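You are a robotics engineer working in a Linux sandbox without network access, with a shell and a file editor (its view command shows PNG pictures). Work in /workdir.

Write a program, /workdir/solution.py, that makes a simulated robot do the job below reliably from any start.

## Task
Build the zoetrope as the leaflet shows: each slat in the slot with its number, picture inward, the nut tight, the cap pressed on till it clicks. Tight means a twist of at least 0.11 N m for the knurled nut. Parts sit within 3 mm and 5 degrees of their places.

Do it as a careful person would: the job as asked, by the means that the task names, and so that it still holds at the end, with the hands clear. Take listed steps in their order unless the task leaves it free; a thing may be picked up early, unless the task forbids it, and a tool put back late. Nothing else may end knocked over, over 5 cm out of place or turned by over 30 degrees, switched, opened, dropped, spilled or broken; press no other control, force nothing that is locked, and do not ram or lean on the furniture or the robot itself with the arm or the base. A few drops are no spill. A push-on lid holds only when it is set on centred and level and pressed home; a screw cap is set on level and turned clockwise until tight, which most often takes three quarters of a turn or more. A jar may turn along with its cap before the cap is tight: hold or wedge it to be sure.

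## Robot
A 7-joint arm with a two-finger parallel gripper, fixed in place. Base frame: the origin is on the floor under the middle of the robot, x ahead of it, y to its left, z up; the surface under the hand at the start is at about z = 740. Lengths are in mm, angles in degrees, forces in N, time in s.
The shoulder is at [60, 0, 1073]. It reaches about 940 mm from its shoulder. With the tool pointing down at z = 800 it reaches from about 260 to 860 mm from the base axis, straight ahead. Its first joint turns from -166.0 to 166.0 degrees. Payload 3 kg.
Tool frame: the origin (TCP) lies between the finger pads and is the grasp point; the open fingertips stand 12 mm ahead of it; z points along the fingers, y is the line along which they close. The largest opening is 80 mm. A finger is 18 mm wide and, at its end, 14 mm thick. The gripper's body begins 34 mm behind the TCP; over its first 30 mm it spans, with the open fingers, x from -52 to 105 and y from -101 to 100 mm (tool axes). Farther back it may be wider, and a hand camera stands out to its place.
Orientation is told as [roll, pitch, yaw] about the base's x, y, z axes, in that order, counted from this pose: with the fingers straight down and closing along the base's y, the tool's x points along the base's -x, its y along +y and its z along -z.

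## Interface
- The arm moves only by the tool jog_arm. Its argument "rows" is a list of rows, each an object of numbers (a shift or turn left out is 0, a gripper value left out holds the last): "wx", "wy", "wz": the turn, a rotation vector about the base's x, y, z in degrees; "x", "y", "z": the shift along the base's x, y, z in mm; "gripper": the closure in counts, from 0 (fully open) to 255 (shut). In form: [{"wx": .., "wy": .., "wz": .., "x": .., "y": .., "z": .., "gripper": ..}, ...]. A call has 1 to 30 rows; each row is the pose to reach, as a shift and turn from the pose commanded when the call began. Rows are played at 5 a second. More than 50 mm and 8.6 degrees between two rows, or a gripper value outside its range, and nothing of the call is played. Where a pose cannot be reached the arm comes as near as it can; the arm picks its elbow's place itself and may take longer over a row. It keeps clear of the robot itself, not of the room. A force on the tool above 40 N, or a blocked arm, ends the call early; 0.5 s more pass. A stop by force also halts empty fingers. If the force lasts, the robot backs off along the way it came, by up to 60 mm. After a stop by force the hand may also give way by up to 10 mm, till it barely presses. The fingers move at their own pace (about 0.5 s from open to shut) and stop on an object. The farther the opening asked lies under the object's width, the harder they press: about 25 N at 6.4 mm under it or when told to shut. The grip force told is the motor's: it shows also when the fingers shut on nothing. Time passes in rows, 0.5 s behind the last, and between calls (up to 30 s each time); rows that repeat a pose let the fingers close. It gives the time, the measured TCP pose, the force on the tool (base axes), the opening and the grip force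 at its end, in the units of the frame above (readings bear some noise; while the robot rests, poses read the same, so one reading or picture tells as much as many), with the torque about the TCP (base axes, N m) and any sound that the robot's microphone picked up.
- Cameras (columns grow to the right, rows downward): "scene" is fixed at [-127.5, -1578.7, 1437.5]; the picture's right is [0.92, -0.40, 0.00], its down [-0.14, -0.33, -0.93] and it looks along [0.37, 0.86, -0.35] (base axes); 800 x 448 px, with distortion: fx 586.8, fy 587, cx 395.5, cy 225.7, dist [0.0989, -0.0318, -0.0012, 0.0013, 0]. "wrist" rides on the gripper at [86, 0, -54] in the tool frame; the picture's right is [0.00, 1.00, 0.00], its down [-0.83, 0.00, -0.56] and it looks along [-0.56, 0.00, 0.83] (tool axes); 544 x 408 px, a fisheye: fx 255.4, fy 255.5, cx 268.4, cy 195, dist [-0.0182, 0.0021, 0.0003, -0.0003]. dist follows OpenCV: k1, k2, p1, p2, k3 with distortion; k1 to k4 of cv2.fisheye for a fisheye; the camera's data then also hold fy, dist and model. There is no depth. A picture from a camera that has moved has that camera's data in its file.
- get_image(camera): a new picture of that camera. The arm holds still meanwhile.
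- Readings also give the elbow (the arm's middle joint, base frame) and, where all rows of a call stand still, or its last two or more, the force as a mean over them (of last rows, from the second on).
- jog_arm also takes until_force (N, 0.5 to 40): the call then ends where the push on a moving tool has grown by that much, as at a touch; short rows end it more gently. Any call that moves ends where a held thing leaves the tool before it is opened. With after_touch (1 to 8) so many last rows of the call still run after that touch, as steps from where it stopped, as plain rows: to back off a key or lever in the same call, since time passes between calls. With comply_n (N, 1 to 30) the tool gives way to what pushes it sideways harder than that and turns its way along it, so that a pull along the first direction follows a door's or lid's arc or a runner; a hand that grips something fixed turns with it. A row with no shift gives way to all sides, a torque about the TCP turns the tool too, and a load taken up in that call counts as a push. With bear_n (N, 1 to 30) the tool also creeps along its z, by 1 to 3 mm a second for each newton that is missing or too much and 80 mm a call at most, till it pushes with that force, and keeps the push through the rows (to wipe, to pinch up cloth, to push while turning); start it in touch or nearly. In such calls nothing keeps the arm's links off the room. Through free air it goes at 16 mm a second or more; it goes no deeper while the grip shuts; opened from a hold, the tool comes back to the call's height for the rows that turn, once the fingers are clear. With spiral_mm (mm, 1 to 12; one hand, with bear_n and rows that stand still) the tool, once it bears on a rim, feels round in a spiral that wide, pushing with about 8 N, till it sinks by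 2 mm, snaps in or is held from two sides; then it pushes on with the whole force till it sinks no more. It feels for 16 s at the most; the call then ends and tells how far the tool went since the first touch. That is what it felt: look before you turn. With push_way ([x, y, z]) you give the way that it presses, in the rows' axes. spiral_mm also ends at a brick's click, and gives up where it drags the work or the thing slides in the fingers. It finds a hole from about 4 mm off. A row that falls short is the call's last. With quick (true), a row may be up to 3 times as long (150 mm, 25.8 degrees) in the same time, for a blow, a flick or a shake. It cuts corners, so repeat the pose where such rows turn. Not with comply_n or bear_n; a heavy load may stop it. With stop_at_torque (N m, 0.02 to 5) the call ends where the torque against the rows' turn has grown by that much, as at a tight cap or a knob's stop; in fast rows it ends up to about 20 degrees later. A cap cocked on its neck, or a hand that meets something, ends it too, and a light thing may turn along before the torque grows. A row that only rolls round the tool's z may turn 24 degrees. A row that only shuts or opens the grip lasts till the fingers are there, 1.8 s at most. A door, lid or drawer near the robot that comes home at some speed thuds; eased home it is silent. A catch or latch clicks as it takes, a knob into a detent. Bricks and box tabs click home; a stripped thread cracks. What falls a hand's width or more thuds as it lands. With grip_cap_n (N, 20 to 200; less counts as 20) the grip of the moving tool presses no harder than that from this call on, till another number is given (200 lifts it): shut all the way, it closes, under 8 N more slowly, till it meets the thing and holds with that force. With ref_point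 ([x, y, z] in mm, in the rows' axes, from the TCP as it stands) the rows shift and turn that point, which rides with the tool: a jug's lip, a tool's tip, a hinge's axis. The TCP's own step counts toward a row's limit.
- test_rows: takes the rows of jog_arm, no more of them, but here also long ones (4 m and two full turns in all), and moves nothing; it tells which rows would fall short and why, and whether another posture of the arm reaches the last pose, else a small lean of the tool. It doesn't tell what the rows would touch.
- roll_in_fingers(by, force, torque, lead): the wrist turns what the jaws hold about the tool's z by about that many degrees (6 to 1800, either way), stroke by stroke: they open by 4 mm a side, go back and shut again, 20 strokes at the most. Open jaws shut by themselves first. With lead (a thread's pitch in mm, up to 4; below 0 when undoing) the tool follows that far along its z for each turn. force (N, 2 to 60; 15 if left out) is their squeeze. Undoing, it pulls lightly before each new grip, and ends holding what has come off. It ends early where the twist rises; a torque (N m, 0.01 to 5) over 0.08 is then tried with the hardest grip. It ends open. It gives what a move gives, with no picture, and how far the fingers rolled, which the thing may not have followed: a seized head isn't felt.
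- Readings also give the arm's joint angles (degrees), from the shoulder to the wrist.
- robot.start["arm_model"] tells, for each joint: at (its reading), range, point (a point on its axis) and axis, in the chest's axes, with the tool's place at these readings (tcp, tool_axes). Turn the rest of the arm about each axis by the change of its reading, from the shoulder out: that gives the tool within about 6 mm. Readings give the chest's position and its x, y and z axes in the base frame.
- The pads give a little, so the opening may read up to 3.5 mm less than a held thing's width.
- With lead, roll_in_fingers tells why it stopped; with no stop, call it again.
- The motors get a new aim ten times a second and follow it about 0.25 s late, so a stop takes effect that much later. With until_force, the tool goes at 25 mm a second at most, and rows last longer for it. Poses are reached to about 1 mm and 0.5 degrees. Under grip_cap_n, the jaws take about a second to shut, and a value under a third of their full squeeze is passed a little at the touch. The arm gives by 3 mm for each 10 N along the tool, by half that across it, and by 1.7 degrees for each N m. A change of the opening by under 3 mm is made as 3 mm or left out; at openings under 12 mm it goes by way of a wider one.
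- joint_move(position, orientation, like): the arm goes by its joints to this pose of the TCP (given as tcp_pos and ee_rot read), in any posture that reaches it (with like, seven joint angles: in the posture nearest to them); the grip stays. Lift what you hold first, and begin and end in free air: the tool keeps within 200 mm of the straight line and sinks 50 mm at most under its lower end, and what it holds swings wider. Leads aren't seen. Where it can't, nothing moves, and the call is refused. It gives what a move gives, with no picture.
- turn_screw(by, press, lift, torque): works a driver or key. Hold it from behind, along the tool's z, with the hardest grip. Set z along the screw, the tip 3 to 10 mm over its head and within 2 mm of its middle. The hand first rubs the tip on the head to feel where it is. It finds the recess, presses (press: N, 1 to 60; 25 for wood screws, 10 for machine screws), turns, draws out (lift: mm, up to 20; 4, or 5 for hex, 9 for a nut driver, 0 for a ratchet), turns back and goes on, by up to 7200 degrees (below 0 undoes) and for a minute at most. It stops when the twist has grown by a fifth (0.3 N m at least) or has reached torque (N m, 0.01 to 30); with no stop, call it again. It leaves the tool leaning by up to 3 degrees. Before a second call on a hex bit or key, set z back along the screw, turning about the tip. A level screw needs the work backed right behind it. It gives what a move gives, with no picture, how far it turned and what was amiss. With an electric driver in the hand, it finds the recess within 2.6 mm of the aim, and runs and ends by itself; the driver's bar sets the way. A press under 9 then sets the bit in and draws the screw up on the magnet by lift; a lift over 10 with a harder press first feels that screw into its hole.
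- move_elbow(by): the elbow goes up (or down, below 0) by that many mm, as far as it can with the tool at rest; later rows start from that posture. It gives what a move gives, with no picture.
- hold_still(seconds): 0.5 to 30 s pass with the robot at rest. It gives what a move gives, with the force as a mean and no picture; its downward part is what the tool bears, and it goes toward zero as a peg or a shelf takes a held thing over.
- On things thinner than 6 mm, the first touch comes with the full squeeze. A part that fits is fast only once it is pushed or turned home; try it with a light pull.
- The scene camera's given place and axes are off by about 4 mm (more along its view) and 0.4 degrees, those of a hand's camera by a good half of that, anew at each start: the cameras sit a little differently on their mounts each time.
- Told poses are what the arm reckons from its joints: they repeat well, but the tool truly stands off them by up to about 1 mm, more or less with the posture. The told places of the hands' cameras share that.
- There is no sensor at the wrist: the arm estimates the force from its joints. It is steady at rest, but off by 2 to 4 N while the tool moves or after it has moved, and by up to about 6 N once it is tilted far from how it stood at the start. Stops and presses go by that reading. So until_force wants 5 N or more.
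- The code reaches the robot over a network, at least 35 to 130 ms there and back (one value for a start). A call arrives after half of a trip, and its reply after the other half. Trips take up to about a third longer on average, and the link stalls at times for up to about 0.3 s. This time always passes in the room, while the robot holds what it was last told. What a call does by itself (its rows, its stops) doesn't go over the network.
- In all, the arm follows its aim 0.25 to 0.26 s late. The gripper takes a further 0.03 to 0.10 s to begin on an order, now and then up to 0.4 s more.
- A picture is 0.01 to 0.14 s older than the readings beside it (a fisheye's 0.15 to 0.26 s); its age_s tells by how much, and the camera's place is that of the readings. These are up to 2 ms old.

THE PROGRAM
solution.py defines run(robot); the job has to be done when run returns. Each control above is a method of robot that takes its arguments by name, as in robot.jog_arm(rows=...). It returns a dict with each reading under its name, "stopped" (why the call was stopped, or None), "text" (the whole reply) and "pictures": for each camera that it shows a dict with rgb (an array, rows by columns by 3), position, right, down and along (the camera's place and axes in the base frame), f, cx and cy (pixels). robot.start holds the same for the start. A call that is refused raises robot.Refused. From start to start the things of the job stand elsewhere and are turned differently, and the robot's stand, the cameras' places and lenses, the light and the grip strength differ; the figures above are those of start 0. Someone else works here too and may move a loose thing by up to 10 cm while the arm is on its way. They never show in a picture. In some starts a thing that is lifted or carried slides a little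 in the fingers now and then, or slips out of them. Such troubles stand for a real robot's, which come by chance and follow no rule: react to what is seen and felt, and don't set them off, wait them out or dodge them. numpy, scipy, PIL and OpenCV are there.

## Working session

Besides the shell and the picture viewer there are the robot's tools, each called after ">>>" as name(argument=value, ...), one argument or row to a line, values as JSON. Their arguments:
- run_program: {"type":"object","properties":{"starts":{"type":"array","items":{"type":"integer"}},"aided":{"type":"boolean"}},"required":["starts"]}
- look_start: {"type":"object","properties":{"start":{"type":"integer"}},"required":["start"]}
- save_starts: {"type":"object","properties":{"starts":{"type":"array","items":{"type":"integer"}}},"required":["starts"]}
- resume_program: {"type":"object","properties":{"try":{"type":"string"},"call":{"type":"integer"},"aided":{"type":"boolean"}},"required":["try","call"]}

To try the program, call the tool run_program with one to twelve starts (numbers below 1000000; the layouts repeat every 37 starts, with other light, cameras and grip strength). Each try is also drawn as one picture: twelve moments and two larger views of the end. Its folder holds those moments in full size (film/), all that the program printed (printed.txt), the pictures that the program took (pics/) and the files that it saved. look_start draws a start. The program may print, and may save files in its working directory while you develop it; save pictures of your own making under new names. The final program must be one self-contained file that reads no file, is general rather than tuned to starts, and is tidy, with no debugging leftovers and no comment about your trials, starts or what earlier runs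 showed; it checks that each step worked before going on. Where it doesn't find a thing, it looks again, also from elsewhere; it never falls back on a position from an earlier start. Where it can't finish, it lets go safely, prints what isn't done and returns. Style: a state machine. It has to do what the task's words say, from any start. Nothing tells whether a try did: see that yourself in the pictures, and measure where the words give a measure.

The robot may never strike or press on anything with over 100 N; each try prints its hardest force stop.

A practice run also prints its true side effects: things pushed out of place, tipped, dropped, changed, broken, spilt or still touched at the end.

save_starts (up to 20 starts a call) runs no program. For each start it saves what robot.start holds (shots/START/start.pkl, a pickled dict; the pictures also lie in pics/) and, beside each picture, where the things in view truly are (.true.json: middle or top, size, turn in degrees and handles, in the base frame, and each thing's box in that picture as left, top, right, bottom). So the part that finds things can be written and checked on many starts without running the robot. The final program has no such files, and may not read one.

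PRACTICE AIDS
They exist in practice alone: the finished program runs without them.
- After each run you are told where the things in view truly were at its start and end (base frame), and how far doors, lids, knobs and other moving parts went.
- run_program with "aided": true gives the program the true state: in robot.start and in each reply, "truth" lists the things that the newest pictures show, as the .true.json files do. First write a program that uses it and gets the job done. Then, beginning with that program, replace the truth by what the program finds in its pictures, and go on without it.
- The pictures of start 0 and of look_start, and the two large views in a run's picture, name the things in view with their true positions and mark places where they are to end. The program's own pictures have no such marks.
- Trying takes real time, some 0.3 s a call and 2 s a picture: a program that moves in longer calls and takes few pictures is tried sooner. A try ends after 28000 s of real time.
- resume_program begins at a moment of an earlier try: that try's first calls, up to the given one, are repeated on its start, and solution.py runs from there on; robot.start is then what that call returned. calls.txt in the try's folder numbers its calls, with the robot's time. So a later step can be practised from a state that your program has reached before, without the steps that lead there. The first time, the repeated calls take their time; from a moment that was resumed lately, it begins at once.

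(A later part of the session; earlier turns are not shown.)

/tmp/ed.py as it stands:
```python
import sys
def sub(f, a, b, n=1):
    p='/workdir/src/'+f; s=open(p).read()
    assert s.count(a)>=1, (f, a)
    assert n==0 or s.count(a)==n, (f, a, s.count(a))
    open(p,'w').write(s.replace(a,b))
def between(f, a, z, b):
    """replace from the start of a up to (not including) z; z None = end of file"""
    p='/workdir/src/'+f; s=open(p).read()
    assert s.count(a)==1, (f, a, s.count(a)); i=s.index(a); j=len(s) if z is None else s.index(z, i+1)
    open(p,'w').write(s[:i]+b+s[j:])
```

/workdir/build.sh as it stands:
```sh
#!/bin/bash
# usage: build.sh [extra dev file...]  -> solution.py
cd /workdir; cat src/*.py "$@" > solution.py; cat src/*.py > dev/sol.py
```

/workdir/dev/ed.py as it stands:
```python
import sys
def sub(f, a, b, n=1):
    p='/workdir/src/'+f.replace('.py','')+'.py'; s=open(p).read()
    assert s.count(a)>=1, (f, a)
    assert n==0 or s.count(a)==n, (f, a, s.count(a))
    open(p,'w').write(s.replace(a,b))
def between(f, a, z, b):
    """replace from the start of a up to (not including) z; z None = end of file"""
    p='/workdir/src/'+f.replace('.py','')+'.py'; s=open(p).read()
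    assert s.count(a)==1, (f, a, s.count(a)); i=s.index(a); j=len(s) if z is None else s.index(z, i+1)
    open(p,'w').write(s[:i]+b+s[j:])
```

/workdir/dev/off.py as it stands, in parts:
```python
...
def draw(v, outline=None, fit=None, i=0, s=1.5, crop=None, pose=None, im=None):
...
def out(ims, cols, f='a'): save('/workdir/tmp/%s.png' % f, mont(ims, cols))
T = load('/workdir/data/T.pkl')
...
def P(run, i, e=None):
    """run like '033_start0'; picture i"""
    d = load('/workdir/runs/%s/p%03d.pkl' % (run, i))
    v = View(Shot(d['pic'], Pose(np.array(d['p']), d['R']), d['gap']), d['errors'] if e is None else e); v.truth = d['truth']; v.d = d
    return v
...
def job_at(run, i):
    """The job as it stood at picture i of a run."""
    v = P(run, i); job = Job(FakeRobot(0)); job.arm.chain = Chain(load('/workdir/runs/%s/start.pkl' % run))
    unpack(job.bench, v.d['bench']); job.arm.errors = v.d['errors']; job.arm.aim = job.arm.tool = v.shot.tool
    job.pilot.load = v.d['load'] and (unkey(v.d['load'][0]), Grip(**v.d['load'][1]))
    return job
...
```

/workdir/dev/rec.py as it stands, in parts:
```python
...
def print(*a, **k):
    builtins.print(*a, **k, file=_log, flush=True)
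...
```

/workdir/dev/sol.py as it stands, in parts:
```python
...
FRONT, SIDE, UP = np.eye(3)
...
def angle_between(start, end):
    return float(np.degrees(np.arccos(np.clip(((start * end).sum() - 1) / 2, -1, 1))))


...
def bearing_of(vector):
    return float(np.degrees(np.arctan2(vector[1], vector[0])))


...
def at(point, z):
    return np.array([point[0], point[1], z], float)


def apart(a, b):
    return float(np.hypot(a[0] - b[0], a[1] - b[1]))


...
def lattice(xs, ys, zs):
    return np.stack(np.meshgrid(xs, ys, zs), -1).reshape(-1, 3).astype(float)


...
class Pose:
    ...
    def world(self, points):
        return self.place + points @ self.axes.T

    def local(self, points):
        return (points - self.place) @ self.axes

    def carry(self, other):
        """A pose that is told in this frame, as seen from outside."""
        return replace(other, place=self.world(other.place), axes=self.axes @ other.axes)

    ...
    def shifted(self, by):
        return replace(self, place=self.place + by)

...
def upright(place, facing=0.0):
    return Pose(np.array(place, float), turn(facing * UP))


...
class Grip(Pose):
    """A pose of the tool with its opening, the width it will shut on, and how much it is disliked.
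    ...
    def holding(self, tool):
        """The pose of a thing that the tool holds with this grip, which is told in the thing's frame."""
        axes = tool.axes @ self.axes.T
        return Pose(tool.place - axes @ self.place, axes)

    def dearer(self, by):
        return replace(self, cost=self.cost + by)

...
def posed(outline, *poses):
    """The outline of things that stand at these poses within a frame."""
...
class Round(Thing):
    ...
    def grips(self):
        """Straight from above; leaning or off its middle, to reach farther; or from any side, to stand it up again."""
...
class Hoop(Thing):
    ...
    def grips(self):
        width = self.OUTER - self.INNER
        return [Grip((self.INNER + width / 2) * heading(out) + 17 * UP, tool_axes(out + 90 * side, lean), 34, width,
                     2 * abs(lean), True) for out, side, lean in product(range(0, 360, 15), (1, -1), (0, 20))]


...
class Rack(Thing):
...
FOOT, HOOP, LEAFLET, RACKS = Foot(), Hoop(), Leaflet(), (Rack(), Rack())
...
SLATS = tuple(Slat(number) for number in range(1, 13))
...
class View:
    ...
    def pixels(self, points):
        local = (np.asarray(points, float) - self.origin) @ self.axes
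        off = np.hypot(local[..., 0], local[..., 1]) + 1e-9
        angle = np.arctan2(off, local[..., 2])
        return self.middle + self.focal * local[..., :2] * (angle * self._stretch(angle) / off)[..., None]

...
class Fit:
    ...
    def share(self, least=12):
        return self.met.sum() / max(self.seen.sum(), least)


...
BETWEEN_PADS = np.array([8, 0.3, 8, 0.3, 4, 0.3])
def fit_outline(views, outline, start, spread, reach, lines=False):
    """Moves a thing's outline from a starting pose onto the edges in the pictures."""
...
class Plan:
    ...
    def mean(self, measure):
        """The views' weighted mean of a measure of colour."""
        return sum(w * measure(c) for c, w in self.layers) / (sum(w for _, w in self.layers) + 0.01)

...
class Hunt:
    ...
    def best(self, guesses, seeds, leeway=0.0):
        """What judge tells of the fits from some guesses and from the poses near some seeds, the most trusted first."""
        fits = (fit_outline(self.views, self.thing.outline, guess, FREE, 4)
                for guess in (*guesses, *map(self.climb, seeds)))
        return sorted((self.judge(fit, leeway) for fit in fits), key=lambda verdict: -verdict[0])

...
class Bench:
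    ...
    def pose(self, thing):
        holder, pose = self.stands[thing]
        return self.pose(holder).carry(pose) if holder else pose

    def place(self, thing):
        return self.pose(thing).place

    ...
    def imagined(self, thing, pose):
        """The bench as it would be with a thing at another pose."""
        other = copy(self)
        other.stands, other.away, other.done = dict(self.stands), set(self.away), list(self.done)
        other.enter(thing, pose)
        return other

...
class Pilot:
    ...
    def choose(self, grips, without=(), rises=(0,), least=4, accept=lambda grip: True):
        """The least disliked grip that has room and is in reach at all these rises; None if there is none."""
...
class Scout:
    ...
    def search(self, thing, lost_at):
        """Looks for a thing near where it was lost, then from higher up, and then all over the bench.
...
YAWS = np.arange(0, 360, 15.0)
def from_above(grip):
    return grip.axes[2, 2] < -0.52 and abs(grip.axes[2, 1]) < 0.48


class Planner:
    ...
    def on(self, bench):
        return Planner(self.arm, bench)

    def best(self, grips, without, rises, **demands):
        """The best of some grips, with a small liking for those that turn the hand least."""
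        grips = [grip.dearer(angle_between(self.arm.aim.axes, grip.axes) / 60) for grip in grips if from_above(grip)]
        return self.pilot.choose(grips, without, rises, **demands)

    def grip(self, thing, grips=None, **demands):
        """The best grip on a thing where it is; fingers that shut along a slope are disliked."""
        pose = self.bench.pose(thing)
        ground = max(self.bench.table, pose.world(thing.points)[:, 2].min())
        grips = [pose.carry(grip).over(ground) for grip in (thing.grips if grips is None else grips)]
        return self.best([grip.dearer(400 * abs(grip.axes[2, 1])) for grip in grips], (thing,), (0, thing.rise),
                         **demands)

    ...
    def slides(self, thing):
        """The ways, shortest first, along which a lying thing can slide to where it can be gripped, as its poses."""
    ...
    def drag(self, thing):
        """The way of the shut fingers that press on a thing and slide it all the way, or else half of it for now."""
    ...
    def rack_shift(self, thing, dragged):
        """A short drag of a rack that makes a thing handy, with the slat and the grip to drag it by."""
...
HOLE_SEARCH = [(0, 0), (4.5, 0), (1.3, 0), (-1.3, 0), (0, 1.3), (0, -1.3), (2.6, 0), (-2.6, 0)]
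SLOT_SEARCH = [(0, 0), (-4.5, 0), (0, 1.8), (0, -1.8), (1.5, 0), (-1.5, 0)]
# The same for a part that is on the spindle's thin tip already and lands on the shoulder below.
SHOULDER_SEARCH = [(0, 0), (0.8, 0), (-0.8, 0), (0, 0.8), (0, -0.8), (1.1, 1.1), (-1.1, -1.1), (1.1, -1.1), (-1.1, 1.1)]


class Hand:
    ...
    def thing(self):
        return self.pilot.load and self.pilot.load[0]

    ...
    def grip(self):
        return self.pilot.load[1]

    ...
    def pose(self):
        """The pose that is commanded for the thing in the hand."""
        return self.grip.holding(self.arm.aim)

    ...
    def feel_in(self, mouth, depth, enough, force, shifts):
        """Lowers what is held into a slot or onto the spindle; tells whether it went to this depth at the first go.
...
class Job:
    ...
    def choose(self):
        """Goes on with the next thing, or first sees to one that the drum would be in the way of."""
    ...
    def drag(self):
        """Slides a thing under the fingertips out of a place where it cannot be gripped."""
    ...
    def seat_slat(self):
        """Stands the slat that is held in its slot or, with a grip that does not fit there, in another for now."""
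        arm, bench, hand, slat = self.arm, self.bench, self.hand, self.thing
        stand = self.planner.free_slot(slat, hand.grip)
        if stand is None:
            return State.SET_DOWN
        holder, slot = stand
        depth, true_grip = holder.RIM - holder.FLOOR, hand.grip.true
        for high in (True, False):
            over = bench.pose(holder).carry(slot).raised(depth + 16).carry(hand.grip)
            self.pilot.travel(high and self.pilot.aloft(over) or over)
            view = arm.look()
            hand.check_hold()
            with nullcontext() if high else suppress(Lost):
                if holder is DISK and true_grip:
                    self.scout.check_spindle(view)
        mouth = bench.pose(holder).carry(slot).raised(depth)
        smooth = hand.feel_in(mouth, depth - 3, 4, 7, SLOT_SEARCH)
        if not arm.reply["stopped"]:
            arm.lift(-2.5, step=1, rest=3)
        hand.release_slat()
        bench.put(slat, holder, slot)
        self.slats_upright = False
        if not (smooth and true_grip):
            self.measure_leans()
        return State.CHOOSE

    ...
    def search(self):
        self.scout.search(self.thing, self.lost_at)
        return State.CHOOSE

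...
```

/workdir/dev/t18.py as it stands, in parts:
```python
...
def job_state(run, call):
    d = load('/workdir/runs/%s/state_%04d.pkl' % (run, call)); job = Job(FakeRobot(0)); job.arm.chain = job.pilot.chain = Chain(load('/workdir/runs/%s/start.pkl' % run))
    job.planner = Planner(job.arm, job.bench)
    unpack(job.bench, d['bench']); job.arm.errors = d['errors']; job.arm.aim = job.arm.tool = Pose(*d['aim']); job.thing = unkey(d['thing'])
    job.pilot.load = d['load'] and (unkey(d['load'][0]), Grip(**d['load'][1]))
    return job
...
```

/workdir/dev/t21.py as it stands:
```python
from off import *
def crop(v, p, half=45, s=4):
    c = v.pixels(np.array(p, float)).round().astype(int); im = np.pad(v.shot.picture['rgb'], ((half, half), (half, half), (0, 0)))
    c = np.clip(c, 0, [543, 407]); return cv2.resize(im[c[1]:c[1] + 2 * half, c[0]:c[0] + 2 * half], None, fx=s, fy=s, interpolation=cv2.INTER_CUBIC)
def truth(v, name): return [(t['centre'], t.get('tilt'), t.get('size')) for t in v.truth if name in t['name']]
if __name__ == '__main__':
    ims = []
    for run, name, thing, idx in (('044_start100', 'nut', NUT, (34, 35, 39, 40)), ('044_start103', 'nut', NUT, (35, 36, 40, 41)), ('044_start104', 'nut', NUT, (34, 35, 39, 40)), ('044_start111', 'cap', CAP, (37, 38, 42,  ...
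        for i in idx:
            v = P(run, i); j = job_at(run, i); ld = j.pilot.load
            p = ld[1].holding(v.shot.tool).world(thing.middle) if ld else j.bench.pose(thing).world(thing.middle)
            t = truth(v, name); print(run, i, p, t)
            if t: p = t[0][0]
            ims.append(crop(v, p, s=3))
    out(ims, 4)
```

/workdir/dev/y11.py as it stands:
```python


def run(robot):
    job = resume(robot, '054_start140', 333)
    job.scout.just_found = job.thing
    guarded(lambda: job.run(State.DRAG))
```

>>> resume_program(
  try="054_start140",
  call=333,
  aided=true,
)

```text
start 140: the program ran to its end; ended at 1795 s after 703 calls; force stops 0; side effects: none; picture: runs/055_start140/film.png
truly, at the start (base frame, mm): iron foot middle [351.0, 417.0, 809.0], turned 51.0 degrees; wooden column middle [309.0, 832.0, 758.0], turned 145.0 degrees; thrust bearing middle [205.0, 375.0, 745.0], turned 126.0 degrees; slotted drum disk middle [196.0, 592.0, 757.0], turned 133.0 degrees; nylon collar middle [733.0, 51.0, 744.0], turned 51.0 degrees; picture slat middle [696.0, 365.0, 794.0], turned -51.0 degrees; picture slat middle [256.0, 755.0, 794.0], turned -47.0 degrees; picture slat middle [761.0, 284.0, 794.0], turned -51.0 degrees; picture slat middle [327.0, 679.0, 794.0], turned -47.0 degrees; picture slat middle [398.0, 604.0, 794.0], turned -47.0 degrees; picture slat middle [827.0, 204.0, 794.0], turned -51.0 degrees; picture slat middle [220.0, 793.0, 794.0], turned -47.0 degrees; picture slat middle [728.0, 325.0, 794.0], turned -51.0 degrees; picture slat middle [362.0, 641.0, 794.0], turned -47.0 degrees; picture slat middle [794.0, 244.0, 794.0], turned -51.0 degrees; picture slat middle [291.0, 717.0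, 794.0], turned -47.0 degrees
truly, at the end (base frame, mm): iron foot middle [351.0, 417.0, 809.0], turned 51.0 degrees; slotted drum disk middle [351.0, 417.0, 825.0], turned 135.0 degrees; picture slat middle [286.0, 353.0, 862.0], turned 135.0 degrees; picture slat middle [406.0, 801.0, 742.0], turned 91.0 degrees; picture slat middle [266.0, 441.0, 862.0], turned 75.0 degrees; picture slat middle [289.0, 480.0, 862.0], turned 45.0 degrees; picture slat middle [329.0, 503.0, 862.0], turned 15.0 degrees; picture slat middle [436.0, 439.0, 862.0], turned -75.0 degrees; picture slat middle [436.0, 394.0, 862.0], turned -105.0 degrees; picture slat middle [413.0, 355.0, 862.0], turned -136.0 degrees; rim hoop middle [582.0, 130.0, 747.0], turned -127.0 degrees; slat holder middle [295.0, 690.0, 749.0], turned -50.0 degrees; zoetrope leaflet middle [667.0, 702.0, 873.0], turned -47.0 degrees
```

```bash
cd /workdir; cut -c1-190 runs/055_start140/log.txt | grep -v '^FETCH\|^SEAT_SLAT\|slow' | head -90
```

```text
DRAG slat 2 t=623 p=0 c=333
  TROUBLE there is no way to take hold of the slat 2
POSTPONE slat 2 t=623 p=0 c=333
   grip slat 7 tilt 8 cost 10 w 5 True
  TROUBLE the slat 2 is not where it was
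SEARCH slat 2 t=973 p=30 c=602
   hunt p34 0.67 0.67 0.52 0.20 0.12 0.07 0.01 [251. 839. 741.] tilt 90 true tilt 90 err [-0.  0. -1.]
   hunt p38 0.67 0.67 0.67 0.66 [251. 839. 742.] tilt 91 true tilt 90 err [-0.  0. -0.]
   confirm 0.67 [251. 839. 742.] tilt 91 true tilt 90 err [-0.  0. -0.]
   FOUND slat 2 None [251. 839. 742.] tilt 90 true tilt 90 err [-0.  0.  0.]
DRAG slat 2 t=1016 p=38 c=629
  TROUBLE the slat 2 is not where it was
SEARCH slat 2 t=1035 p=38 c=638
   hunt p42 0.72 0.72 0.40 0.12 0.12 0.11 0.02 [298. 827. 741.] tilt 90 true tilt 90 err [ 0.  1. -1.]
   hunt p46 0.76 0.76 0.76 0.76 [298. 827. 742.] tilt 91 true tilt 90 err [-0.  1. -0.]
   confirm 0.76 [298. 827. 742.] tilt 91 true tilt 90 err [-0.  1. -0.]
   FOUND slat 2 None [298. 827. 742.] tilt 90 true tilt 90 err [-0.  1.  0.]
DRAG slat 2 t=1082 p=46 c=665
  TROUBLE the slat 2 is not where it was
SEARCH slat 2 t=1105 p=46 c=676
   hunt p50 0.75 0.73 0.38 0.14 0.06 0.06 0.04 [348. 783. 741.] tilt 90 true tilt 90 err [-1.  1. -1.]
   hunt p54 0.74 0.73 0.73 0.73 [348. 783. 741.] tilt 90 true tilt 90 err [-1.  1. -1.]
   confirm 0.74 [348. 783. 741.] tilt 90 true tilt 90 err [-1.  1. -1.]
   FOUND slat 2 None [348. 783. 742.] tilt 90 true tilt 90 err [-1.  1.  0.]
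DRAG slat 2 t=1151 p=54 c=703
  TROUBLE the slat 2 is not where it was
SEARCH slat 2 t=1169 p=54 c=711
   hunt p58 0.68 0.68 0.38 0.12 0.11 0.09 -0.04 [370. 782. 741.] tilt 89 true tilt 90 err [-0.  0. -1.]
   hunt p62 0.73 0.73 0.73 0.73 [370. 782. 742.] tilt 90 true tilt 90 err [-0.  0. -0.]
   confirm 0.73 [370. 782. 742.] tilt 90 true tilt 90 err [-0.  0. -0.]
   FOUND slat 2 None [370. 782. 742.] tilt 90 true tilt 90 err [-0.  0.  0.]
DRAG slat 2 t=1216 p=62 c=738
  TROUBLE the slat 2 is not where it was
SEARCH slat 2 t=1235 p=62 c=746
   hunt p66 0.74 0.74 0.41 0.11 0.11 0.09 0.04 [369. 803. 741.] tilt 90 true tilt 90 err [-0.  1. -1.]
   hunt p70 0.75 0.75 0.75 0.75 [369. 802. 741.] tilt 89 true tilt 90 err [ 0.  0. -1.]
   confirm 0.75 [369. 802. 741.] tilt 89 true tilt 90 err [ 0.  0. -1.]
   FOUND slat 2 None [369. 802. 742.] tilt 90 true tilt 90 err [0. 0. 0.]
DRAG slat 2 t=1281 p=70 c=773
  TROUBLE the slat 2 is not where it was
SEARCH slat 2 t=1299 p=70 c=781
   hunt p74 0.69 0.69 0.43 0.16 0.16 0.13 0.01 [384. 799. 741.] tilt 90 true tilt 90 err [ 0.  0. -1.]
   hunt p78 0.71 0.71 0.71 0.71 [384. 799. 741.] tilt 90 true tilt 90 err [ 0.  0. -1.]
   confirm 0.71 [384. 799. 741.] tilt 90 true tilt 90 err [ 0.  0. -1.]
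   FOUND slat 2 None [384. 799. 742.] tilt 90 true tilt 90 err [0. 0. 0.]
DRAG slat 2 t=1345 p=78 c=808
  TROUBLE the slat 2 is not where it was
SEARCH slat 2 t=1365 p=78 c=816
   hunt p81 0.73 0.73 0.53 0.11 0.10 0.09 -0.10 [389. 800. 741.] tilt 90 true tilt 90 err [-1.  1. -1.]
   hunt p85 0.73 0.73 0.73 0.72 [390. 800. 741.] tilt 90 true tilt 90 err [-0.  1. -1.]
   confirm 0.73 [390. 800. 741.] tilt 90 true tilt 90 err [-0.  1. -1.]
   FOUND slat 2 None [390. 800. 742.] tilt 90 true tilt 90 err [-0.  1.  0.]
DRAG slat 2 t=1404 p=85 c=840
  TROUBLE the slat 2 is not where it was
SEARCH slat 2 t=1422 p=85 c=848
   hunt p88 0.76 0.76 0.52 0.11 0.10 0.08 -0.09 [398. 801. 741.] tilt 89 true tilt 90 err [-0.  1. -1.]
   hunt p92 0.71 0.71 0.71 0.71 [398. 801. 742.] tilt 90 true tilt 90 err [ 0.  1. -0.]
   confirm 0.71 [398. 801. 742.] tilt 90 true tilt 90 err [ 0.  1. -0.]
   FOUND slat 2 None [398. 801. 742.] tilt 90 true tilt 90 err [0. 1. 0.]
DRAG slat 2 t=1462 p=92 c=872
  TROUBLE the slat 2 is not where it was
SEARCH slat 2 t=1484 p=92 c=879
   hunt p95 0.73 0.73 0.47 0.12 0.06 0.04 -0.02 [402. 802. 741.] tilt 90 true tilt 90 err [-0.  1. -1.]
   hunt p99 0.71 0.71 0.71 0.70 [402. 801. 741.] tilt 90 true tilt 90 err [-0.  0. -1.]
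   confirm 0.71 [402. 801. 741.] tilt 90 true tilt 90 err [-0.  0. -1.]
   FOUND slat 2 None [402. 801. 742.] tilt 90 true tilt 90 err [-0.  0.  0.]
DRAG slat 2 t=1523 p=99 c=903
  TROUBLE the slat 2 is not where it was
SEARCH slat 2 t=1546 p=99 c=910
   hunt p102 0.73 0.73 0.45 0.11 0.09 0.05 -0.02 [404. 801. 741.] tilt 90 true tilt 90 err [ 0.  1. -1.]
   hunt p106 0.74 0.74 0.74 0.74 [404. 801. 741.] tilt 90 true tilt 90 err [ 0.  1. -1.]
   confirm 0.74 [404. 801. 741.] tilt 90 true tilt 90 err [ 0.  1. -1.]
   FOUND slat 2 None [404. 801. 742.] tilt 90 true tilt 90 err [0. 1. 0.]
DRAG slat 2 t=1585 p=106 c=934
  TROUBLE the slat 2 is not where it was
SEARCH slat 2 t=1606 p=106 c=941
   hunt p109 0.78 0.78 0.53 0.11 0.08 0.06 -0.03 [405. 802. 741.] tilt 90 true tilt 90 err [-0.  0. -1.]
   hunt p113 0.70 0.70 0.69 0.69 [405. 802. 742.] tilt 89 true tilt 90 err [-0.  0. -0.]
   confirm 0.70 [405. 802. 742.] tilt 89 true tilt 90 err [-0.  0. -0.]
   FOUND slat 2 None [405. 802. 742.] tilt 90 true tilt 90 err [-0.  0.  0.]
DRAG slat 2 t=1646 p=113 c=965
  TROUBLE the slat 2 is not where it was
SEARCH slat 2 t=1666 p=113 c=972
   hunt p116 0.73 0.73 0.43 0.15 0.05 0.04 -0.03 [405. 802. 741.] tilt 89 true tilt 90 err [ 0.  1. -1.]
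   hunt p120 0.73 0.72 0.72 0.71 [405. 802. 741.] tilt 90 true tilt 90 err [ 0.  1. -1.]
   confirm 0.73 [405. 802. 741.] tilt 90 true tilt 90 err [ 0.  1. -1.]
   FOUND slat 2 None [405. 802. 742.] tilt 90 true tilt 90 err [0. 1. 0.]
DRAG slat 2 t=1706 p=120 c=996
  TROUBLE the slat 2 is not where it was
SEARCH slat 2 t=1728 p=120 c=1003
```

```bash
cd /workdir/dev; cat > t41.py <<E
from t18 import *
run='055_start140'; thing=SLATS[1]
def d(b): p=b.pose(thing); return '%s %.0f' % (p.world(thing.middle)[:2].round(), bearing_of(p.axes[:,2]))
for a,b in ((629,638),(665,676),(703,711),(738,746),(773,781),(808,816)):
    j=job_state(run,a); w=j.planner.drag(thing); k=job_state(run,b)
    print('from', d(j.bench), 'plan', d(k.bench), 'poke', j.bench.pose(thing).local(w[0].world(np.array([-9,0,12.]))).round(), round(180-w[0].tilt), [round(w[i].facing) for i in (0,-1)], 'end', w[-1].place.round(), 'aim', k.arm.aim.place.round(), round(k.arm.aim.facing))
E
python3 t41.py; sed -n '/^63[0-8]\b/p' ../runs/055_start140/calls.txt | cut -c1-260; head -3 ../runs/055_start140/calls.txt | cut -c1-200
```

```text
from [251. 839.] 141 plan [309. 824.] -179 poke [ 2.  0. 48.] 30 [45, 85] end [309. 825. 759.] aim [308. 826. 785.] 85
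from [298. 827.] 146 plan [354. 770.] -174 poke [ 2.  0. 19.] 30 [30, 70] end [384. 775. 759.] aim [384. 774. 785.] 70
from [348. 783.] 165 plan [370. 795.] -155 poke [ 2.  0. 77.] 15 [45, 85] end [344. 789. 758.] aim [345. 788. 784.] 85
from [370. 782.] 170 plan [370. 807.] -150 poke [ 2. -0. 48.] 30 [15, 55] end [371. 809. 759.] aim [371. 809. 785.] 55
from [369. 802.] 177 plan [393. 809.] -143 poke [ 2. -0. 77.] 30 [30, 70] end [371. 793. 759.] aim [370. 794. 785.] 70
from [384. 799.] 180 plan [402. 817.] -140 poke [ 2.  0. 77.] 30 [30, 70] end [380. 800. 759.] aim [381. 800. 785.] 70
630 1021.7 s jog_arm
631 1023.4 s joint_move
632 1025.3 s jog_arm
633 1029.0 s jog_arm
634 1030.3 s jog_arm
635 1031.6 s jog_arm
636 1032.7 s jog_arm
637 1033.9 s jog_arm
638 1035.2 s jog_arm
1 0.8 s jog_arm
2 3.0 s joint_move
3 5.0 s joint_move
```

```bash
cd /workdir/dev; python3 - <<E
from ed import *
between('80_plan', '    def slides(self, thing):', '    def rack_shift(', '''    def slides(self, thing):
        """The ways, as rows of shifts, along which a thing can slide to where it can be gripped; the shortest first."""
        bench, pose = self.bench, self.bench.pose(thing)
        points, solids = pose.world(thing.points), bench.solids((thing,))
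        low, inside = cKDTree(solids[solids[:, 2] < bench.table + 30, :2]), cKDTree(bench.free_spots[:, :2])

        def badness(shift):
            """How much the thing crowds others there, and how far it is from where there is surely bench."""
            gaps, outside = low.query((points + shift)[:, :2])[0], inside.query((points.mean(0) + shift)[:2])[0]
            return np.array([np.maximum(10 - gaps, 0).sum(), max(outside, 35)])

        ways, reached = [[0 * UP]], {(0, 0, 0)}
        for way in ways:
            moved = self.on(bench.imagined(thing, pose.shifted(way[-1])))
            if not badness(way[-1])[0] and len(way) > 2 and moved.grip(thing, filter(from_above, thing.grips), least=14):
                yield way
            for shift in way[-1] + lattice([0, 14, -14], [0, 14, -14], 0):
                if tuple(shift) not in reached and len(way) < 18 and all(badness(shift) <= badness(way[-1])):
                    reached.add(tuple(shift))
                    ways.append([*way, shift])

    def drag(self, thing):
        """The way of the shut fingers that press on a thing and slide it to where it can be gripped."""
        pose = self.bench.pose(thing)
        points = pose.world(thing.points)
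        tops = (at(spot, points[np.hypot(*(points - spot).T[:2]) < 15, 2].max())
                for spot in pose.world(thing.middle * [[1], [0.4], [1.6]]))
        pokes = [Grip.poke(top, yaw, lean).dearer(apart(top, pose.world(thing.middle)))
                 for top, yaw, lean in product(tops, YAWS, (0, 15, -15, 30, -30, 45))]
        for way in islice(self.slides(thing), 0, 60, 3):
            poke = self.best(pokes, (thing,), (0, 30), accept=lambda poke: all(
                self.pilot.choose([poke.shifted(shift)], (thing,)) for shift in way[::-1]))
            if poke:
                return [poke.shifted(shift) for shift in way]
        return None

''')
E
cd ..; ./build.sh; cd dev; cat > t41.py <<E
from t18 import *
for run,c in (('054_start140',333),('055_start140',629),('055_start140',665),('055_start140',738)):
    job=job_state(run,c); b=job.bench; thing=SLATS[1]
    t=time.time(); w=job.planner.drag(SLATS[1]); print(w and ([x.place[:2].round().tolist() for x in w], round(180-w[0].tilt)), time.time()-t)
E
python3 t41.py; grep -l "^DRAG" ../runs/*/log.txt | while read f; do echo $f $(grep "^DRAG" $f | head -2 | tr '\n' ' '); done
```

```text
None 2.4392545223236084
None 0.02206873893737793
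None 3.7351419925689697
([[371.0, 783.0], [371.0, 769.0], [371.0, 755.0], [371.0, 741.0]], 30) 0.19880437850952148
../runs/044_start104/log.txt DRAG nut t=573 p=49 c=265
../runs/050_start2/log.txt DRAG slat 9 t=1176 p=0 c=703 DRAG slat 9 t=1242 p=8 c=738
../runs/054_start140/log.txt DRAG slat 2 t=623 p=54 c=333
../runs/054_start147/log.txt DRAG slat 8 t=894 p=76 c=508 DRAG slat 8 t=966 p=84 c=543
../runs/055_start140/log.txt DRAG slat 2 t=623 p=0 c=333 DRAG slat 2 t=1016 p=38 c=629
```

```bash
cd /workdir/dev; python3 - <<E
from ed import *
between('80_plan', '    def slides(self, thing):', '    def drag(', '''    def slides(self, thing):
        """The ways, as rows of shifts, along which a thing can slide to where it can be gripped; the shortest first."""
        bench, pose = self.bench, self.bench.pose(thing)
        points, solids = pose.world(thing.points), bench.solids((thing,))
        low, inside = cKDTree(solids[solids[:, 2] < bench.table + 30, :2]), cKDTree(bench.free_spots[:, :2])

        def crowding(shift):
            return np.maximum(10 - low.query((points + shift)[:, :2])[0], 0).sum()

        def outside(shift):
            return inside.query((pose.world(thing.middle) + shift)[:2])[0]

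        ways, reached, farthest = [[0 * UP]], {(0, 0, 0)}, outside(0) + 20
        for way in ways:
            moved, crowded = self.on(bench.imagined(thing, pose.shifted(way[-1]))), crowding(way[-1])
            if len(way) > 2 and not crowded and moved.grip(thing, filter(from_above, thing.grips), least=14):
                yield way
            for shift in way[-1] + lattice([0, 14, -14], [0, 14, -14], 0) * (len(way) < 18):
                if tuple(shift) not in reached and crowding(shift) <= crowded and outside(shift) < farthest:
                    reached.add(tuple(shift))
                    ways.append([*way, shift])

''')
E
cd ..; ./build.sh; cd dev; cat > t41.py <<E
from t18 import *
for run,c in (('054_start140',333),('055_start140',629),('055_start140',665),('055_start140',738),('054_start147',508),('054_start147',543),('050_start2',703),('044_start104',265)):
    job=job_state(run,c); b=job.bench; thing=job.thing if run!='050_start2' else SLATS[8]
    t=time.time(); w=job.planner.drag(thing); print(run, c, w and ([x.place[:2].round().astype(int).tolist() for x in w], round(180-w[0].tilt)), round(time.time()-t,1))
    if not w:
        for way in islice(job.planner.slides(thing),2): print('   ', np.array(way)[:,:2].astype(int).tolist())
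E
python3 t41.py; cut -c1-170 ../runs/054_start147/log.txt | grep -A22 "SEARCH slat 8" | head -40
```

```text
Still running in the background as job /tmp/bash_jobs.1000/bb01990f304f (pid 14040).
```

```bash
kill -- -$(cat /tmp/bash_jobs.1000/bb01990f304f/pid); sleep 1; cat /tmp/bash_jobs.1000/bb01990f304f/stdout; cd /workdir/dev; sed -i 's/,(.044_start104.,265))/)/' t41.py; timeout 200 python3 -u t41.py; cut -c1-170 ../runs/054_start147/log.txt | grep -A22 "SEARCH slat 8" | head -40
```

```text
054_start140 333 None 4.1
055_start140 629 None 3.5
055_start140 665 None 4.5
    [[0, 0], [0, -14], [0, -28], [14, -42], [28, -56], [42, -70], [56, -84], [70, -98], [84, -112], [84, -126], [98, -140], [112, -154], [126, -168], [140, -182], [154, -196], [168, -210], [182, -224]]
    [[0, 0], [0, -14], [0, -28], [14, -42], [28, -56], [42, -70], [56, -84], [70, -98], [84, -112], [84, -126], [98, -140], [112, -154], [126, -168], [140, -182], [154, -196], [168, -210], [182, -224], [196, -238]]
055_start140 738 ([[371, 783], [371, 769], [371, 755], [371, 741]], 30) 0.3
054_start147 508 ([[382, -125], [396, -125], [410, -111], [424, -97], [438, -83], [452, -69]], 0) 16.3
054_start147 543 ([[399, -118], [413, -118], [427, -104], [441, -90], [455, -76], [469, -62]], 0) 13.4
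050_start2 703 ([[506, 239], [492, 239], [478, 239]], 0) 0.2
SEARCH slat 8 t=848 p=68 c=482
   hunt p72 0.65 0.25 0.24 0.18 0.13 0.13 0.08 [ 382. -125.  759.] tilt 90 true tilt 90 err [ 0. -0. -2.]
   hunt p76 0.75 0.74 0.74 0.74 [ 382. -125.  760.] tilt 90 true tilt 90 err [ 0. -0. -1.]
   confirm 0.75 [ 382. -125.  760.] tilt 90 true tilt 90 err [ 0. -0. -1.]
   FOUND slat 8 None [ 382. -125.  760.] tilt 90 true tilt 90 err [ 0. -0. -1.]
   slow SEARCH 9
FETCH slat 8 t=894 p=76 c=508
DRAG slat 8 t=894 p=76 c=508
   slow DRAG 6
FETCH slat 8 t=920 p=76 c=516
  TROUBLE the slat 8 is not where it was
SEARCH slat 8 t=920 p=76 c=516
   hunt p80 0.72 0.71 0.28 0.21 0.20 0.20 -0.07 [ 397. -119.  759.] tilt 90 true tilt 90 err [-2. -1. -1.]
   hunt p84 0.79 0.79 0.79 0.79 [ 399. -118.  760.] tilt 90 true tilt 90 err [ 0.  0. -0.]
   confirm 0.79 [ 399. -118.  760.] tilt 90 true tilt 90 err [ 0.  0. -0.]
   FOUND slat 8 None [ 399. -118.  760.] tilt 90 true tilt 90 err [0. 0. 0.]
   slow SEARCH 8
FETCH slat 8 t=966 p=84 c=543
DRAG slat 8 t=966 p=84 c=543
   slow DRAG 7
FETCH slat 8 t=992 p=84 c=551
  TROUBLE the slat 8 is not where it was
SEARCH slat 8 t=992 p=84 c=551
   hunt p88 0.70 0.70 0.35 0.27 0.23 0.00 -0.10 [ 415. -113.  760.] tilt 90 true tilt 90 err [-2. -0. -0.]
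   hunt p92 0.82 0.78 0.78 0.78 [ 417. -112.  760.] tilt 90 true tilt 90 err [-0.  1. -0.]
   confirm 0.82 [ 417. -112.  760.] tilt 90 true tilt 90 err [-0.  1. -0.]
   FOUND slat 8 None [ 417. -112.  760.] tilt 90 true tilt 90 err [-0.  1.  0.]
   slow SEARCH 9
FETCH slat 8 t=1039 p=92 c=578
   grip slat 8 tilt 1 cost 156 w 5 True
SEAT_SLAT slat 8 t=1057 p=92 c=586
  TROUBLE the disk is not where it was
SEARCH disk t=1062 p=93 c=590
   HAND slat 8 p 93 off [-0.2  0.3 -0.2] tilt 89 gap 5.0
   HAND slat 8 p 94 off [-0.2  0.1 -0.7] tilt 89 gap 5.0
   HAND slat 8 p 95 off [ 0.4 -0.1 -0.1] tilt 89 gap 5.0
   HAND slat 8 p 96 off [-0.3  0.5  0.1] tilt 89 gap 5.0
SEAT_SLAT slat 8 t=1083 p=97 c=604
   ! refused 606 joint_move it found no way there; nothing moved {'position': [245.0, -216.0, 1014.0], 'orientation': [-0.0, 89.0, 30.0], 'like': [-14.0, 1.0, -0.0, 148.0
FETCH slat 9 t=1115 p=99 c=631
```

```bash
cd /workdir/dev; python3 - <<E
from ed import *
sub('80_plan', '''        ways, reached, farthest = [[0 * UP]], {(0, 0, 0)}, outside(0) + 20
''', '''        grips = [grip for grip in thing.grips if from_above(pose.carry(grip))]
        ways, reached, farthest = [[0 * UP]], {(0, 0, 0)}, outside(0) + 20
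''')
sub('80_plan', 'moved.grip(thing, filter(from_above, thing.grips), least=14):\n                yield way', 'moved.grip(thing, grips[::len(grips) // 100 + 1], least=14):\n                yield way')
E
cd ..; ./build.sh; cd dev; cat > t41.py <<E
from t18 import *
for run,c in (('054_start140',333),('055_start140',629),('055_start140',665),('055_start140',738),('054_start147',508),('050_start2',703),('044_start104',265)):
    job=job_state(run,c); b=job.bench; thing=job.thing if run!='050_start2' else SLATS[8]
    t=time.time(); w=job.planner.drag(thing); print(run, c, w and ([x.place[:2].round().astype(int).tolist() for x in w], round(180-w[0].tilt)), round(time.time()-t,1))
    if not w:
        print(b.pose(thing).world(thing.middle))
        for way in islice(job.planner.slides(thing),2): print('   ', np.array(way)[:,:2].astype(int).tolist())
E
timeout 300 python3 -u t41.py
```

```text
054_start140 333 None 6.2
[243.26 830.35 742.05]
055_start140 629 None 6.5
[250.83 839.23 742.05]
    [[0, 0], [14, 0], [28, -14], [42, -28], [56, -42], [56, -56], [70, -70], [84, -84], [98, -98], [112, -112], [126, -126], [140, -140], [140, -154], [154, -168], [168, -182], [182, -196], [196, -210]]
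    [[0, 0], [14, 0], [28, -14], [42, -28], [56, -42], [56, -56], [70, -70], [84, -84], [98, -98], [112, -112], [126, -126], [140, -140], [140, -154], [154, -168], [168, -182], [182, -196], [196, -210], [210, -224]]
055_start140 665 None 11.3
[297.77 826.82 742.05]
    [[0, 0], [0, -14], [0, -28], [14, -42], [28, -56], [42, -70], [56, -84], [70, -98], [84, -112], [84, -126], [98, -140], [112, -154], [126, -168], [140, -182], [154, -196]]
    [[0, 0], [0, -14], [0, -28], [14, -42], [28, -56], [42, -70], [56, -84], [70, -98], [84, -112], [84, -126], [98, -140], [112, -154], [126, -168], [140, -182], [154, -196], [168, -210]]
055_start140 738 ([[371, 783], [371, 769], [371, 755], [371, 741]], 30) 0.2
054_start147 508 ([[382, -125], [396, -125], [410, -111], [424, -97]], 0) 5.1
050_start2 703 ([[506, 239], [492, 239], [478, 239]], 0) 0.2
044_start104 265 None 83.5
[330.14 309.5  746.59]
    [[0, 0], [-14, 14], [-28, 28], [-42, 42]]
    [[0, 0], [-14, 0], [-28, 0], [-42, 14], [-56, 28]]
```

```bash
cd /workdir/dev; python3 - <<E
from ed import *
between('80_plan', '    def drag(self, thing):', '    def rack_shift(', '''    def drag(self, thing):
        """The way of the shut fingers that press on a thing and slide it, as a whole or its first half for now."""
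        pose = self.bench.pose(thing)
        points = pose.world(thing.points)
        tops = (at(spot, points[np.hypot(*(points - spot).T[:2]) < 15, 2].max())
                for spot in pose.world(thing.middle * [[1], [0.4], [1.6]]))
        pokes = (Grip.poke(top, yaw, lean).dearer(apart(top, pose.world(thing.middle)))
                 for top, yaw, lean in product(tops, YAWS, (0, 15, -15, 30, -30, 45)))
        pokes = [poke for poke in pokes if self.pilot.choose([poke], (thing,), (0, 30))]
        ways = list(islice(self.slides(thing), 0, 24, 3)) if pokes else []
        for way in ways + [way[:len(way) // 2 + 1] for way in ways]:
            poke = self.best(pokes, (thing,), (0,), accept=lambda poke: all(
                self.pilot.choose([poke.shifted(shift)], (thing,)) for shift in way[::-1]))
            if poke:
                return [poke.shifted(shift) for shift in way]
        return None

''')
E
cd ..; ./build.sh; cd dev; timeout 300 python3 -u t41.py; sed -i "s/054_start140', 333/055_start140', 629/" y11.py; cd ..;  ./build.sh dev/rec.py dev/y11.py
```

```text
054_start140 333 None 0.6
[243.26 830.35 742.05]
055_start140 629 ([[252, 841], [266, 841], [280, 827], [294, 813], [308, 799], [308, 785], [322, 771], [336, 757], [350, 743]], 30) 8.2
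055_start140 665 ([[299, 828], [299, 814], [299, 800], [313, 786], [327, 772], [341, 758], [355, 744], [369, 730]], 30) 12.1
055_start140 738 ([[371, 783], [371, 769], [371, 755], [371, 741]], 30) 3.7
054_start147 508 ([[382, -125], [396, -125], [410, -111], [424, -97]], 0) 34.1
050_start2 703 ([[506, 239], [492, 239], [478, 239]], 0) 7.2
044_start104 265 None 2.9
[330.14 309.5  746.59]
    [[0, 0], [-14, 14], [-28, 28], [-42, 42]]
    [[0, 0], [-14, 0], [-28, 0], [-42, 14], [-56, 28]]
```

>>> resume_program(
  try="055_start140",
  call=629,
  aided=true,
)

```text
start 140: the program ran to its end; ended at 1392 s after 200 calls; force stops 0; side effects: none; picture: runs/056_start140/film.png
truly, at the start (base frame, mm): iron foot middle [351.0, 417.0, 809.0], turned 51.0 degrees; wooden column middle [309.0, 832.0, 758.0], turned 145.0 degrees; thrust bearing middle [205.0, 375.0, 745.0], turned 126.0 degrees; slotted drum disk middle [196.0, 592.0, 757.0], turned 133.0 degrees; nylon collar middle [733.0, 51.0, 744.0], turned 51.0 degrees; picture slat middle [696.0, 365.0, 794.0], turned -51.0 degrees; picture slat middle [256.0, 755.0, 794.0], turned -47.0 degrees; picture slat middle [761.0, 284.0, 794.0], turned -51.0 degrees; picture slat middle [327.0, 679.0, 794.0], turned -47.0 degrees; picture slat middle [398.0, 604.0, 794.0], turned -47.0 degrees; picture slat middle [827.0, 204.0, 794.0], turned -51.0 degrees; picture slat middle [220.0, 793.0, 794.0], turned -47.0 degrees; picture slat middle [728.0, 325.0, 794.0], turned -51.0 degrees; picture slat middle [362.0, 641.0, 794.0], turned -47.0 degrees; picture slat middle [794.0, 244.0, 794.0], turned -51.0 degrees; picture slat middle [291.0, 717.0, 794.0], turned -47.0 degrees
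truly, at the end (base frame, mm): iron foot middle [351.0, 417.0, 809.0], turned 51.0 degrees; slotted drum disk middle [351.0, 417.0, 825.0], turned 134.0 degrees; picture slat middle [289.0, 356.0, 862.0], turned 134.0 degrees; picture slat middle [440.0, 765.0, 757.0], turned 46.0 degrees; picture slat middle [267.0, 441.0, 862.0], turned 75.0 degrees; picture slat middle [290.0, 480.0, 862.0], turned 44.0 degrees; picture slat middle [329.0, 503.0, 862.0], turned 15.0 degrees; picture slat middle [375.0, 502.0, 862.0], turned -15.0 degrees; picture slat middle [416.0, 481.0, 862.0], turned -46.0 degrees; picture slat middle [436.0, 439.0, 862.0], turned -76.0 degrees; picture slat middle [436.0, 394.0, 862.0], turned -106.0 degrees; picture slat middle [413.0, 355.0, 862.0], turned -136.0 degrees; picture slat middle [373.0, 332.0, 862.0], turned -166.0 degrees; picture slat middle [327.0, 332.0, 862.0], turned 164.0 degrees; rim hoop middle [582.0, 130.0, 747.0], turned -127.0 degrees; spindle cap middle [351.0, 417.0, 877.0], turned 72.0 degrees
```

```bash
cd /workdir; cut -c1-190 runs/056_start140/log.txt | grep -v '^FETCH\|slow\|hunt' | head -60
```

```text
DRAG slat 2 t=1017 p=0 c=629
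  TROUBLE the slat 2 is not where it was
SEARCH slat 2 t=1044 p=0 c=642
   confirm 0.68 [342. 747. 742.] tilt 90 true tilt 90 err [-1.  1. -0.]
   FOUND slat 2 None [342. 747. 742.] tilt 90 true tilt 90 err [-1.  1.  0.]
DRAG slat 2 t=1090 p=8 c=669
  TROUBLE the slat 2 is not where it was
SEARCH slat 2 t=1141 p=8 c=682
   confirm 0.80 [433. 647. 741.] tilt 91 true tilt 90 err [-1.  1. -1.]
   FOUND slat 2 None [433. 647. 742.] tilt 90 true tilt 90 err [-1.  1.  0.]
   grip slat 2 tilt 25 cost 146 w 41 False
SEAT_SLAT slat 2 t=1209 p=17 c=721
SET_DOWN slat 2 t=1209 p=17 c=721
   down at [561. 460. 755.] tool tilt 25 thing tilt 90
  TROUBLE the slat 2 is not where it was
SEARCH slat 2 t=1222 p=17 c=729
   confirm 0.82 [551. 498. 742.] tilt 90 true tilt 90 err [-0.  1. -0.]
   FOUND slat 2 None [551. 498. 742.] tilt 90 true tilt 90 err [-0.  1.  0.]
   grip slat 2 tilt 34 cost 72 w 41 False
SEAT_SLAT slat 2 t=1288 p=26 c=768
   sink -1.3 of 10.0 [760.6 285.1 758.5] [-4.7, -0.1, 2.3]
   sink -1.5 of 10.0 [764.1 287.9 758.5] [-2.2, 0.1, 2.2]
   sink -1.3 of 10.0 [761.8 283.7 758.5] [-2.8, 0.4, 1.8]
   sink -1.0 of 10.0 [759.5 286.5 758.5] [-3.7, -0.3, 1.6]
   sink -1.0 of 10.0 [759.5 284.1 758.5] [-1.1, -1.4, 2.3]
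   sink -1.0 of 10.0 [761.8 286.  758.5] [-3.7, -1.3, 1.0]
  TROUBLE the slat 2 does not go in
RECOVER slat 2 t=1331 p=28 c=794
   ! 798 joint_move t=1338 [459.4, 555.1, 1026.4] 0.0 the held thing left the tool; the commanded pose is now the measured one ['heard: thud'] 2.3 
  TROUBLE there is no place to look from
RECOVER slat 2 t=1338 p=28 c=798
  TROUBLE there is no place to look from
SEARCH slat 2 t=1342 p=28 c=800
   confirm 0.96 [439. 765. 757.] tilt 89 true tilt 90 err [-1.  0. -0.]
   FOUND slat 2 None [439. 765. 757.] tilt 89 true tilt 90 err [-1.  0. -0.]
DRAG slat 2 t=1385 p=36 c=827
  TROUBLE there is no way to take hold of the slat 2
POSTPONE slat 2 t=1385 p=36 c=827
  TROUBLE there is no way to take hold of the slat 2
GIVE_UP slat 2 t=1385 p=36 c=827
Stopped, as there is no way to take hold of the slat 2. Not done: slat 2, hoop
END calls 829 done 17
```

```bash
cd /workdir/dev; cat > t42.py <<E
from t21 import *
ims=[]
for i in (26,27):
    v=P('056_start140',i); j=job_at('056_start140',i); im=draw(v,s=2)
    for r in RACKS:
        for s in Rack.slots:
            pts=j.bench.pose(r).carry(s).world(lattice([-3,3],[-21.5,21.5],13))
            for p in (v.pixels(pts)+.5)*2-.5: cv2.circle(im,tuple(p.round().astype(int).tolist()),1,(255,0,0),-1)
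    th,g=j.pilot.load; im=draw(v,th.outline,pose=g.holding(v.shot.tool),s=2,im=im)
    ims.append(im[:700,150:950]); print([(t['name'],t['centre'],t.get('yaw')) for t in v.truth if 'holder' in t['name']], [(j.bench.pose(r).place, j.bench.pose(r).facing) for r in RACKS])
out(ims,2)
E
python3 t42.py; grep HAND ../runs/056_start140/log.txt
```

```text
[('slat holder', [745.0, 305.0, 749.0], -51.0)] [(array([296.36, 691.96, 739.55]), -139.42179298252555), (array([744.15, 305.19, 739.55]), -140.6597172934606)]
[('slat holder', [745.0, 305.0, 749.0], -51.0)] [(array([296.36, 691.96, 739.55]), -139.42179298252555), (array([744.15, 305.19, 739.55]), -140.6597172934606)]
```

View /workdir/tmp/a.png

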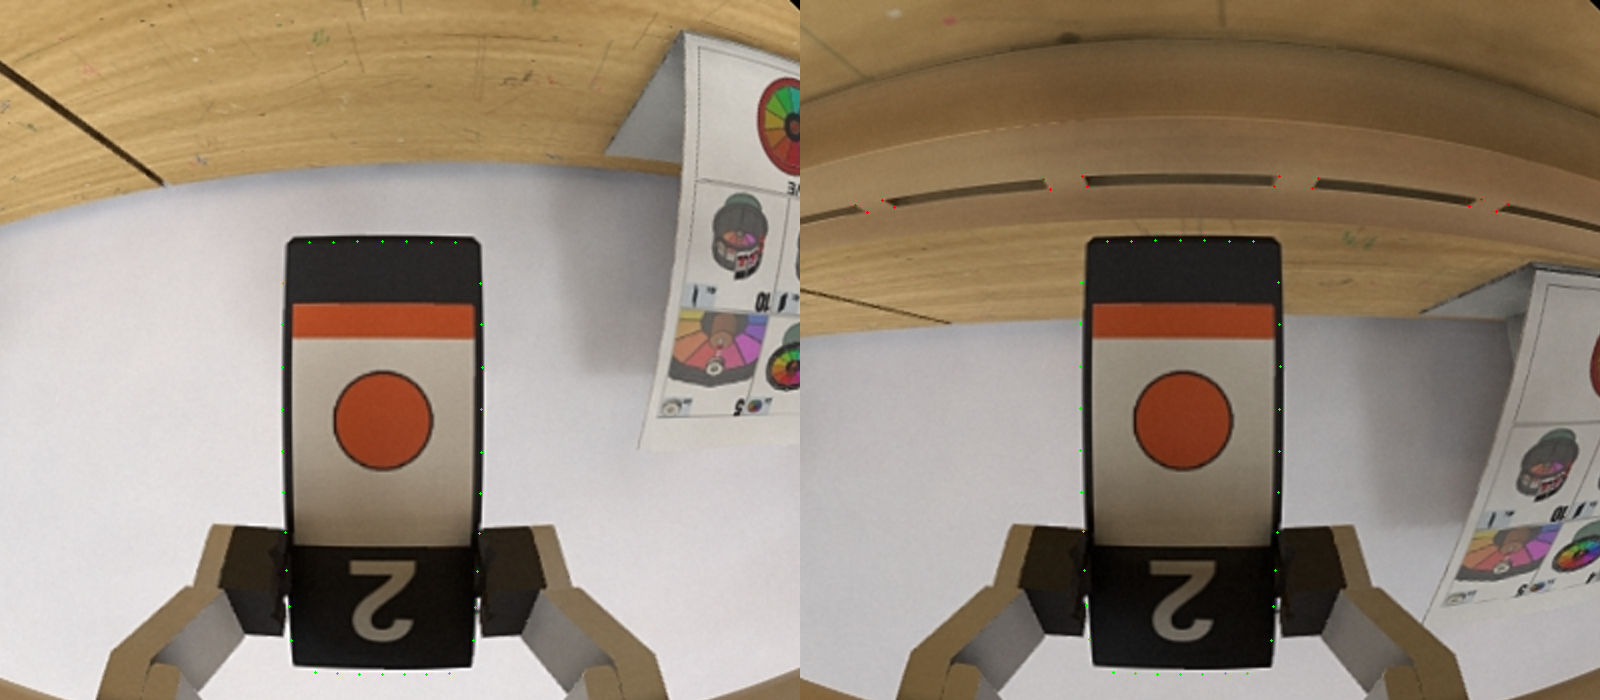

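```bash
cd /workdir/dev; cat > t42.py <<E
from t21 import *
import re
for f in sorted(glob.glob('/workdir/runs/0[45]*/log.txt')):
    run=f.split('/')[-2]
    if run<'041': continue
    L=open(f).read().split('\n')
    for k,l in enumerate(L):
        if 'w 41 False' in l and L[k+1].startswith('SEAT_SLAT') and not L[k+2].startswith('SET_DOWN'):
            i=int(re.search(r' p=(\d+)',L[k+1])[1]); res=[]
            for m in L[k+2:]:
                if 'sink' in m: res.append(m.split()[1])
                elif not m.startswith('   '): break
            o=[]
            for ii in (i,i+1):
                try: v=P(run,ii); j=job_at(run,ii); thing,grip=j.pilot.load
                except Exception: continue
                tool, outline = v.shot.tool, posed(thing.outline, grip.holding(upright(0 * UP)))
                fit = fit_outline([v], outline, tool, BETWEEN_PADS, 8)
                a,b=grip.holding(tool),grip.holding(fit.pose)
                t=[t for t in v.truth if 'slat' in t['name'] and np.linalg.norm(t['centre']-a.world(thing.middle))<12]
                o.append('%s %.1f sh%.2f true %s'%(a.local(b.place).round(1), angle_between(a.axes,b.axes), fit.share(), t and (a.local(np.array(t[0]['centre']))-thing.middle).round(1)))
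            print(run,i,res,o)
E
python3 t42.py
```

```text
042_start2 68 [] ['[ 0.2 -0.3 -0.5] 0.6 sh1.00 true [ 0.8 -0.3  0.7]', '[ 0.2 -0.1 -3. ] 0.3 sh0.74 true [ 0.7 -0.1 -0.5]']
042_start2 126 [] ['[ 0.1  0.5 -0.3] 0.6 sh1.00 true [-1.   0.2  0.8]', '[-0.1  0.2 -0.2] 0.6 sh0.97 true [-0.6 -0.5  0.2]']
044_start101 53 [] ['[-6.1 -0.1 -1.9] 2.0 sh0.63 true [-1.   0.4  0. ]', '[-0.9 -0.1  0.4] 1.6 sh0.89 true [-1.3  0.7  0.1]']
044_start107 87 [] ['[-1.5  0.2 -0.1] 1.8 sh0.96 true [-0.5 -0.5 -0.4]', '[-2.4  0.4 -3.3] 0.5 sh0.81 true [-1.2 -0.6 -0.1]']
050_start2 25 [] ['[ 0.6 -0.1 -0.5] 0.8 sh1.00 true [-0.7 -0.1  0. ]', '[-5.5 -0.  -0.5] 3.0 sh0.71 true [-0.7 -0.1  0.1]']
052_start116 104 ['-0.9', '-1.0', '-1.0', '-0.5', '-0.8'] ['[ 0.6 -0.4 -1.6] 1.9 sh1.00 true [-0.5 -0.1 -0.7]', '[-6.6 -0.2 -1.1] 2.6 sh0.71 true [-0.7 -0.3  0.3]']
052_start123 82 [] ['[ 1.   0.2 -0.6] 3.1 sh0.91 true [-2.3 -0.2 -0.3]', '[-7.7  0.1  6.3] 2.2 sh0.71 true [-2.2  0.3  0.3]']
056_start140 26 ['-1.3', '-1.5', '-1.3', '-1.0', '-1.0', '-1.0'] ['[ 1.2 -0.2 -1.1] 1.1 sh1.00 true [ 1.3  0.6 -0.7]', '[ 1.  -0.6 -0.9] 1.0 sh1.00 true [ 0.6  0.2 -1.2]']
```

```bash
cd /workdir/dev; python3 - <<E
from ed import *
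sub('85_hand', '''SLOT_SEARCH = [(0, 0), (-4.5, 0), (0, 1.8), (0, -1.8), (1.5, 0), (-1.5, 0)]
''', '''SLOT_SEARCH = [(0, 0), (-4.5, 0), (0, 1.8), (0, -1.8), (1.5, 0), (-1.5, 0)]
# The same for a slat that is held by its edges, which is centred along the slot but may have swung across it.
CROSS_SEARCH = [(0, 0), (-4.5, 0), (1.1, 0), (-1.1, 0), (2.2, 0), (-2.2, 0), (3.3, 0), (-3.3, 0), (0, 1.5), (0, -1.5)]
''')
sub('90_job', 'hand.feel_in(mouth, depth - 3, 4, 7, SLOT_SEARCH)', 'hand.feel_in(mouth, depth - 3, 4, 7, SLOT_SEARCH if true_grip else CROSS_SEARCH)')
E
cd ..; ./build.sh dev/rec.py; cp -r src src_057
```

```text
(no output)
```

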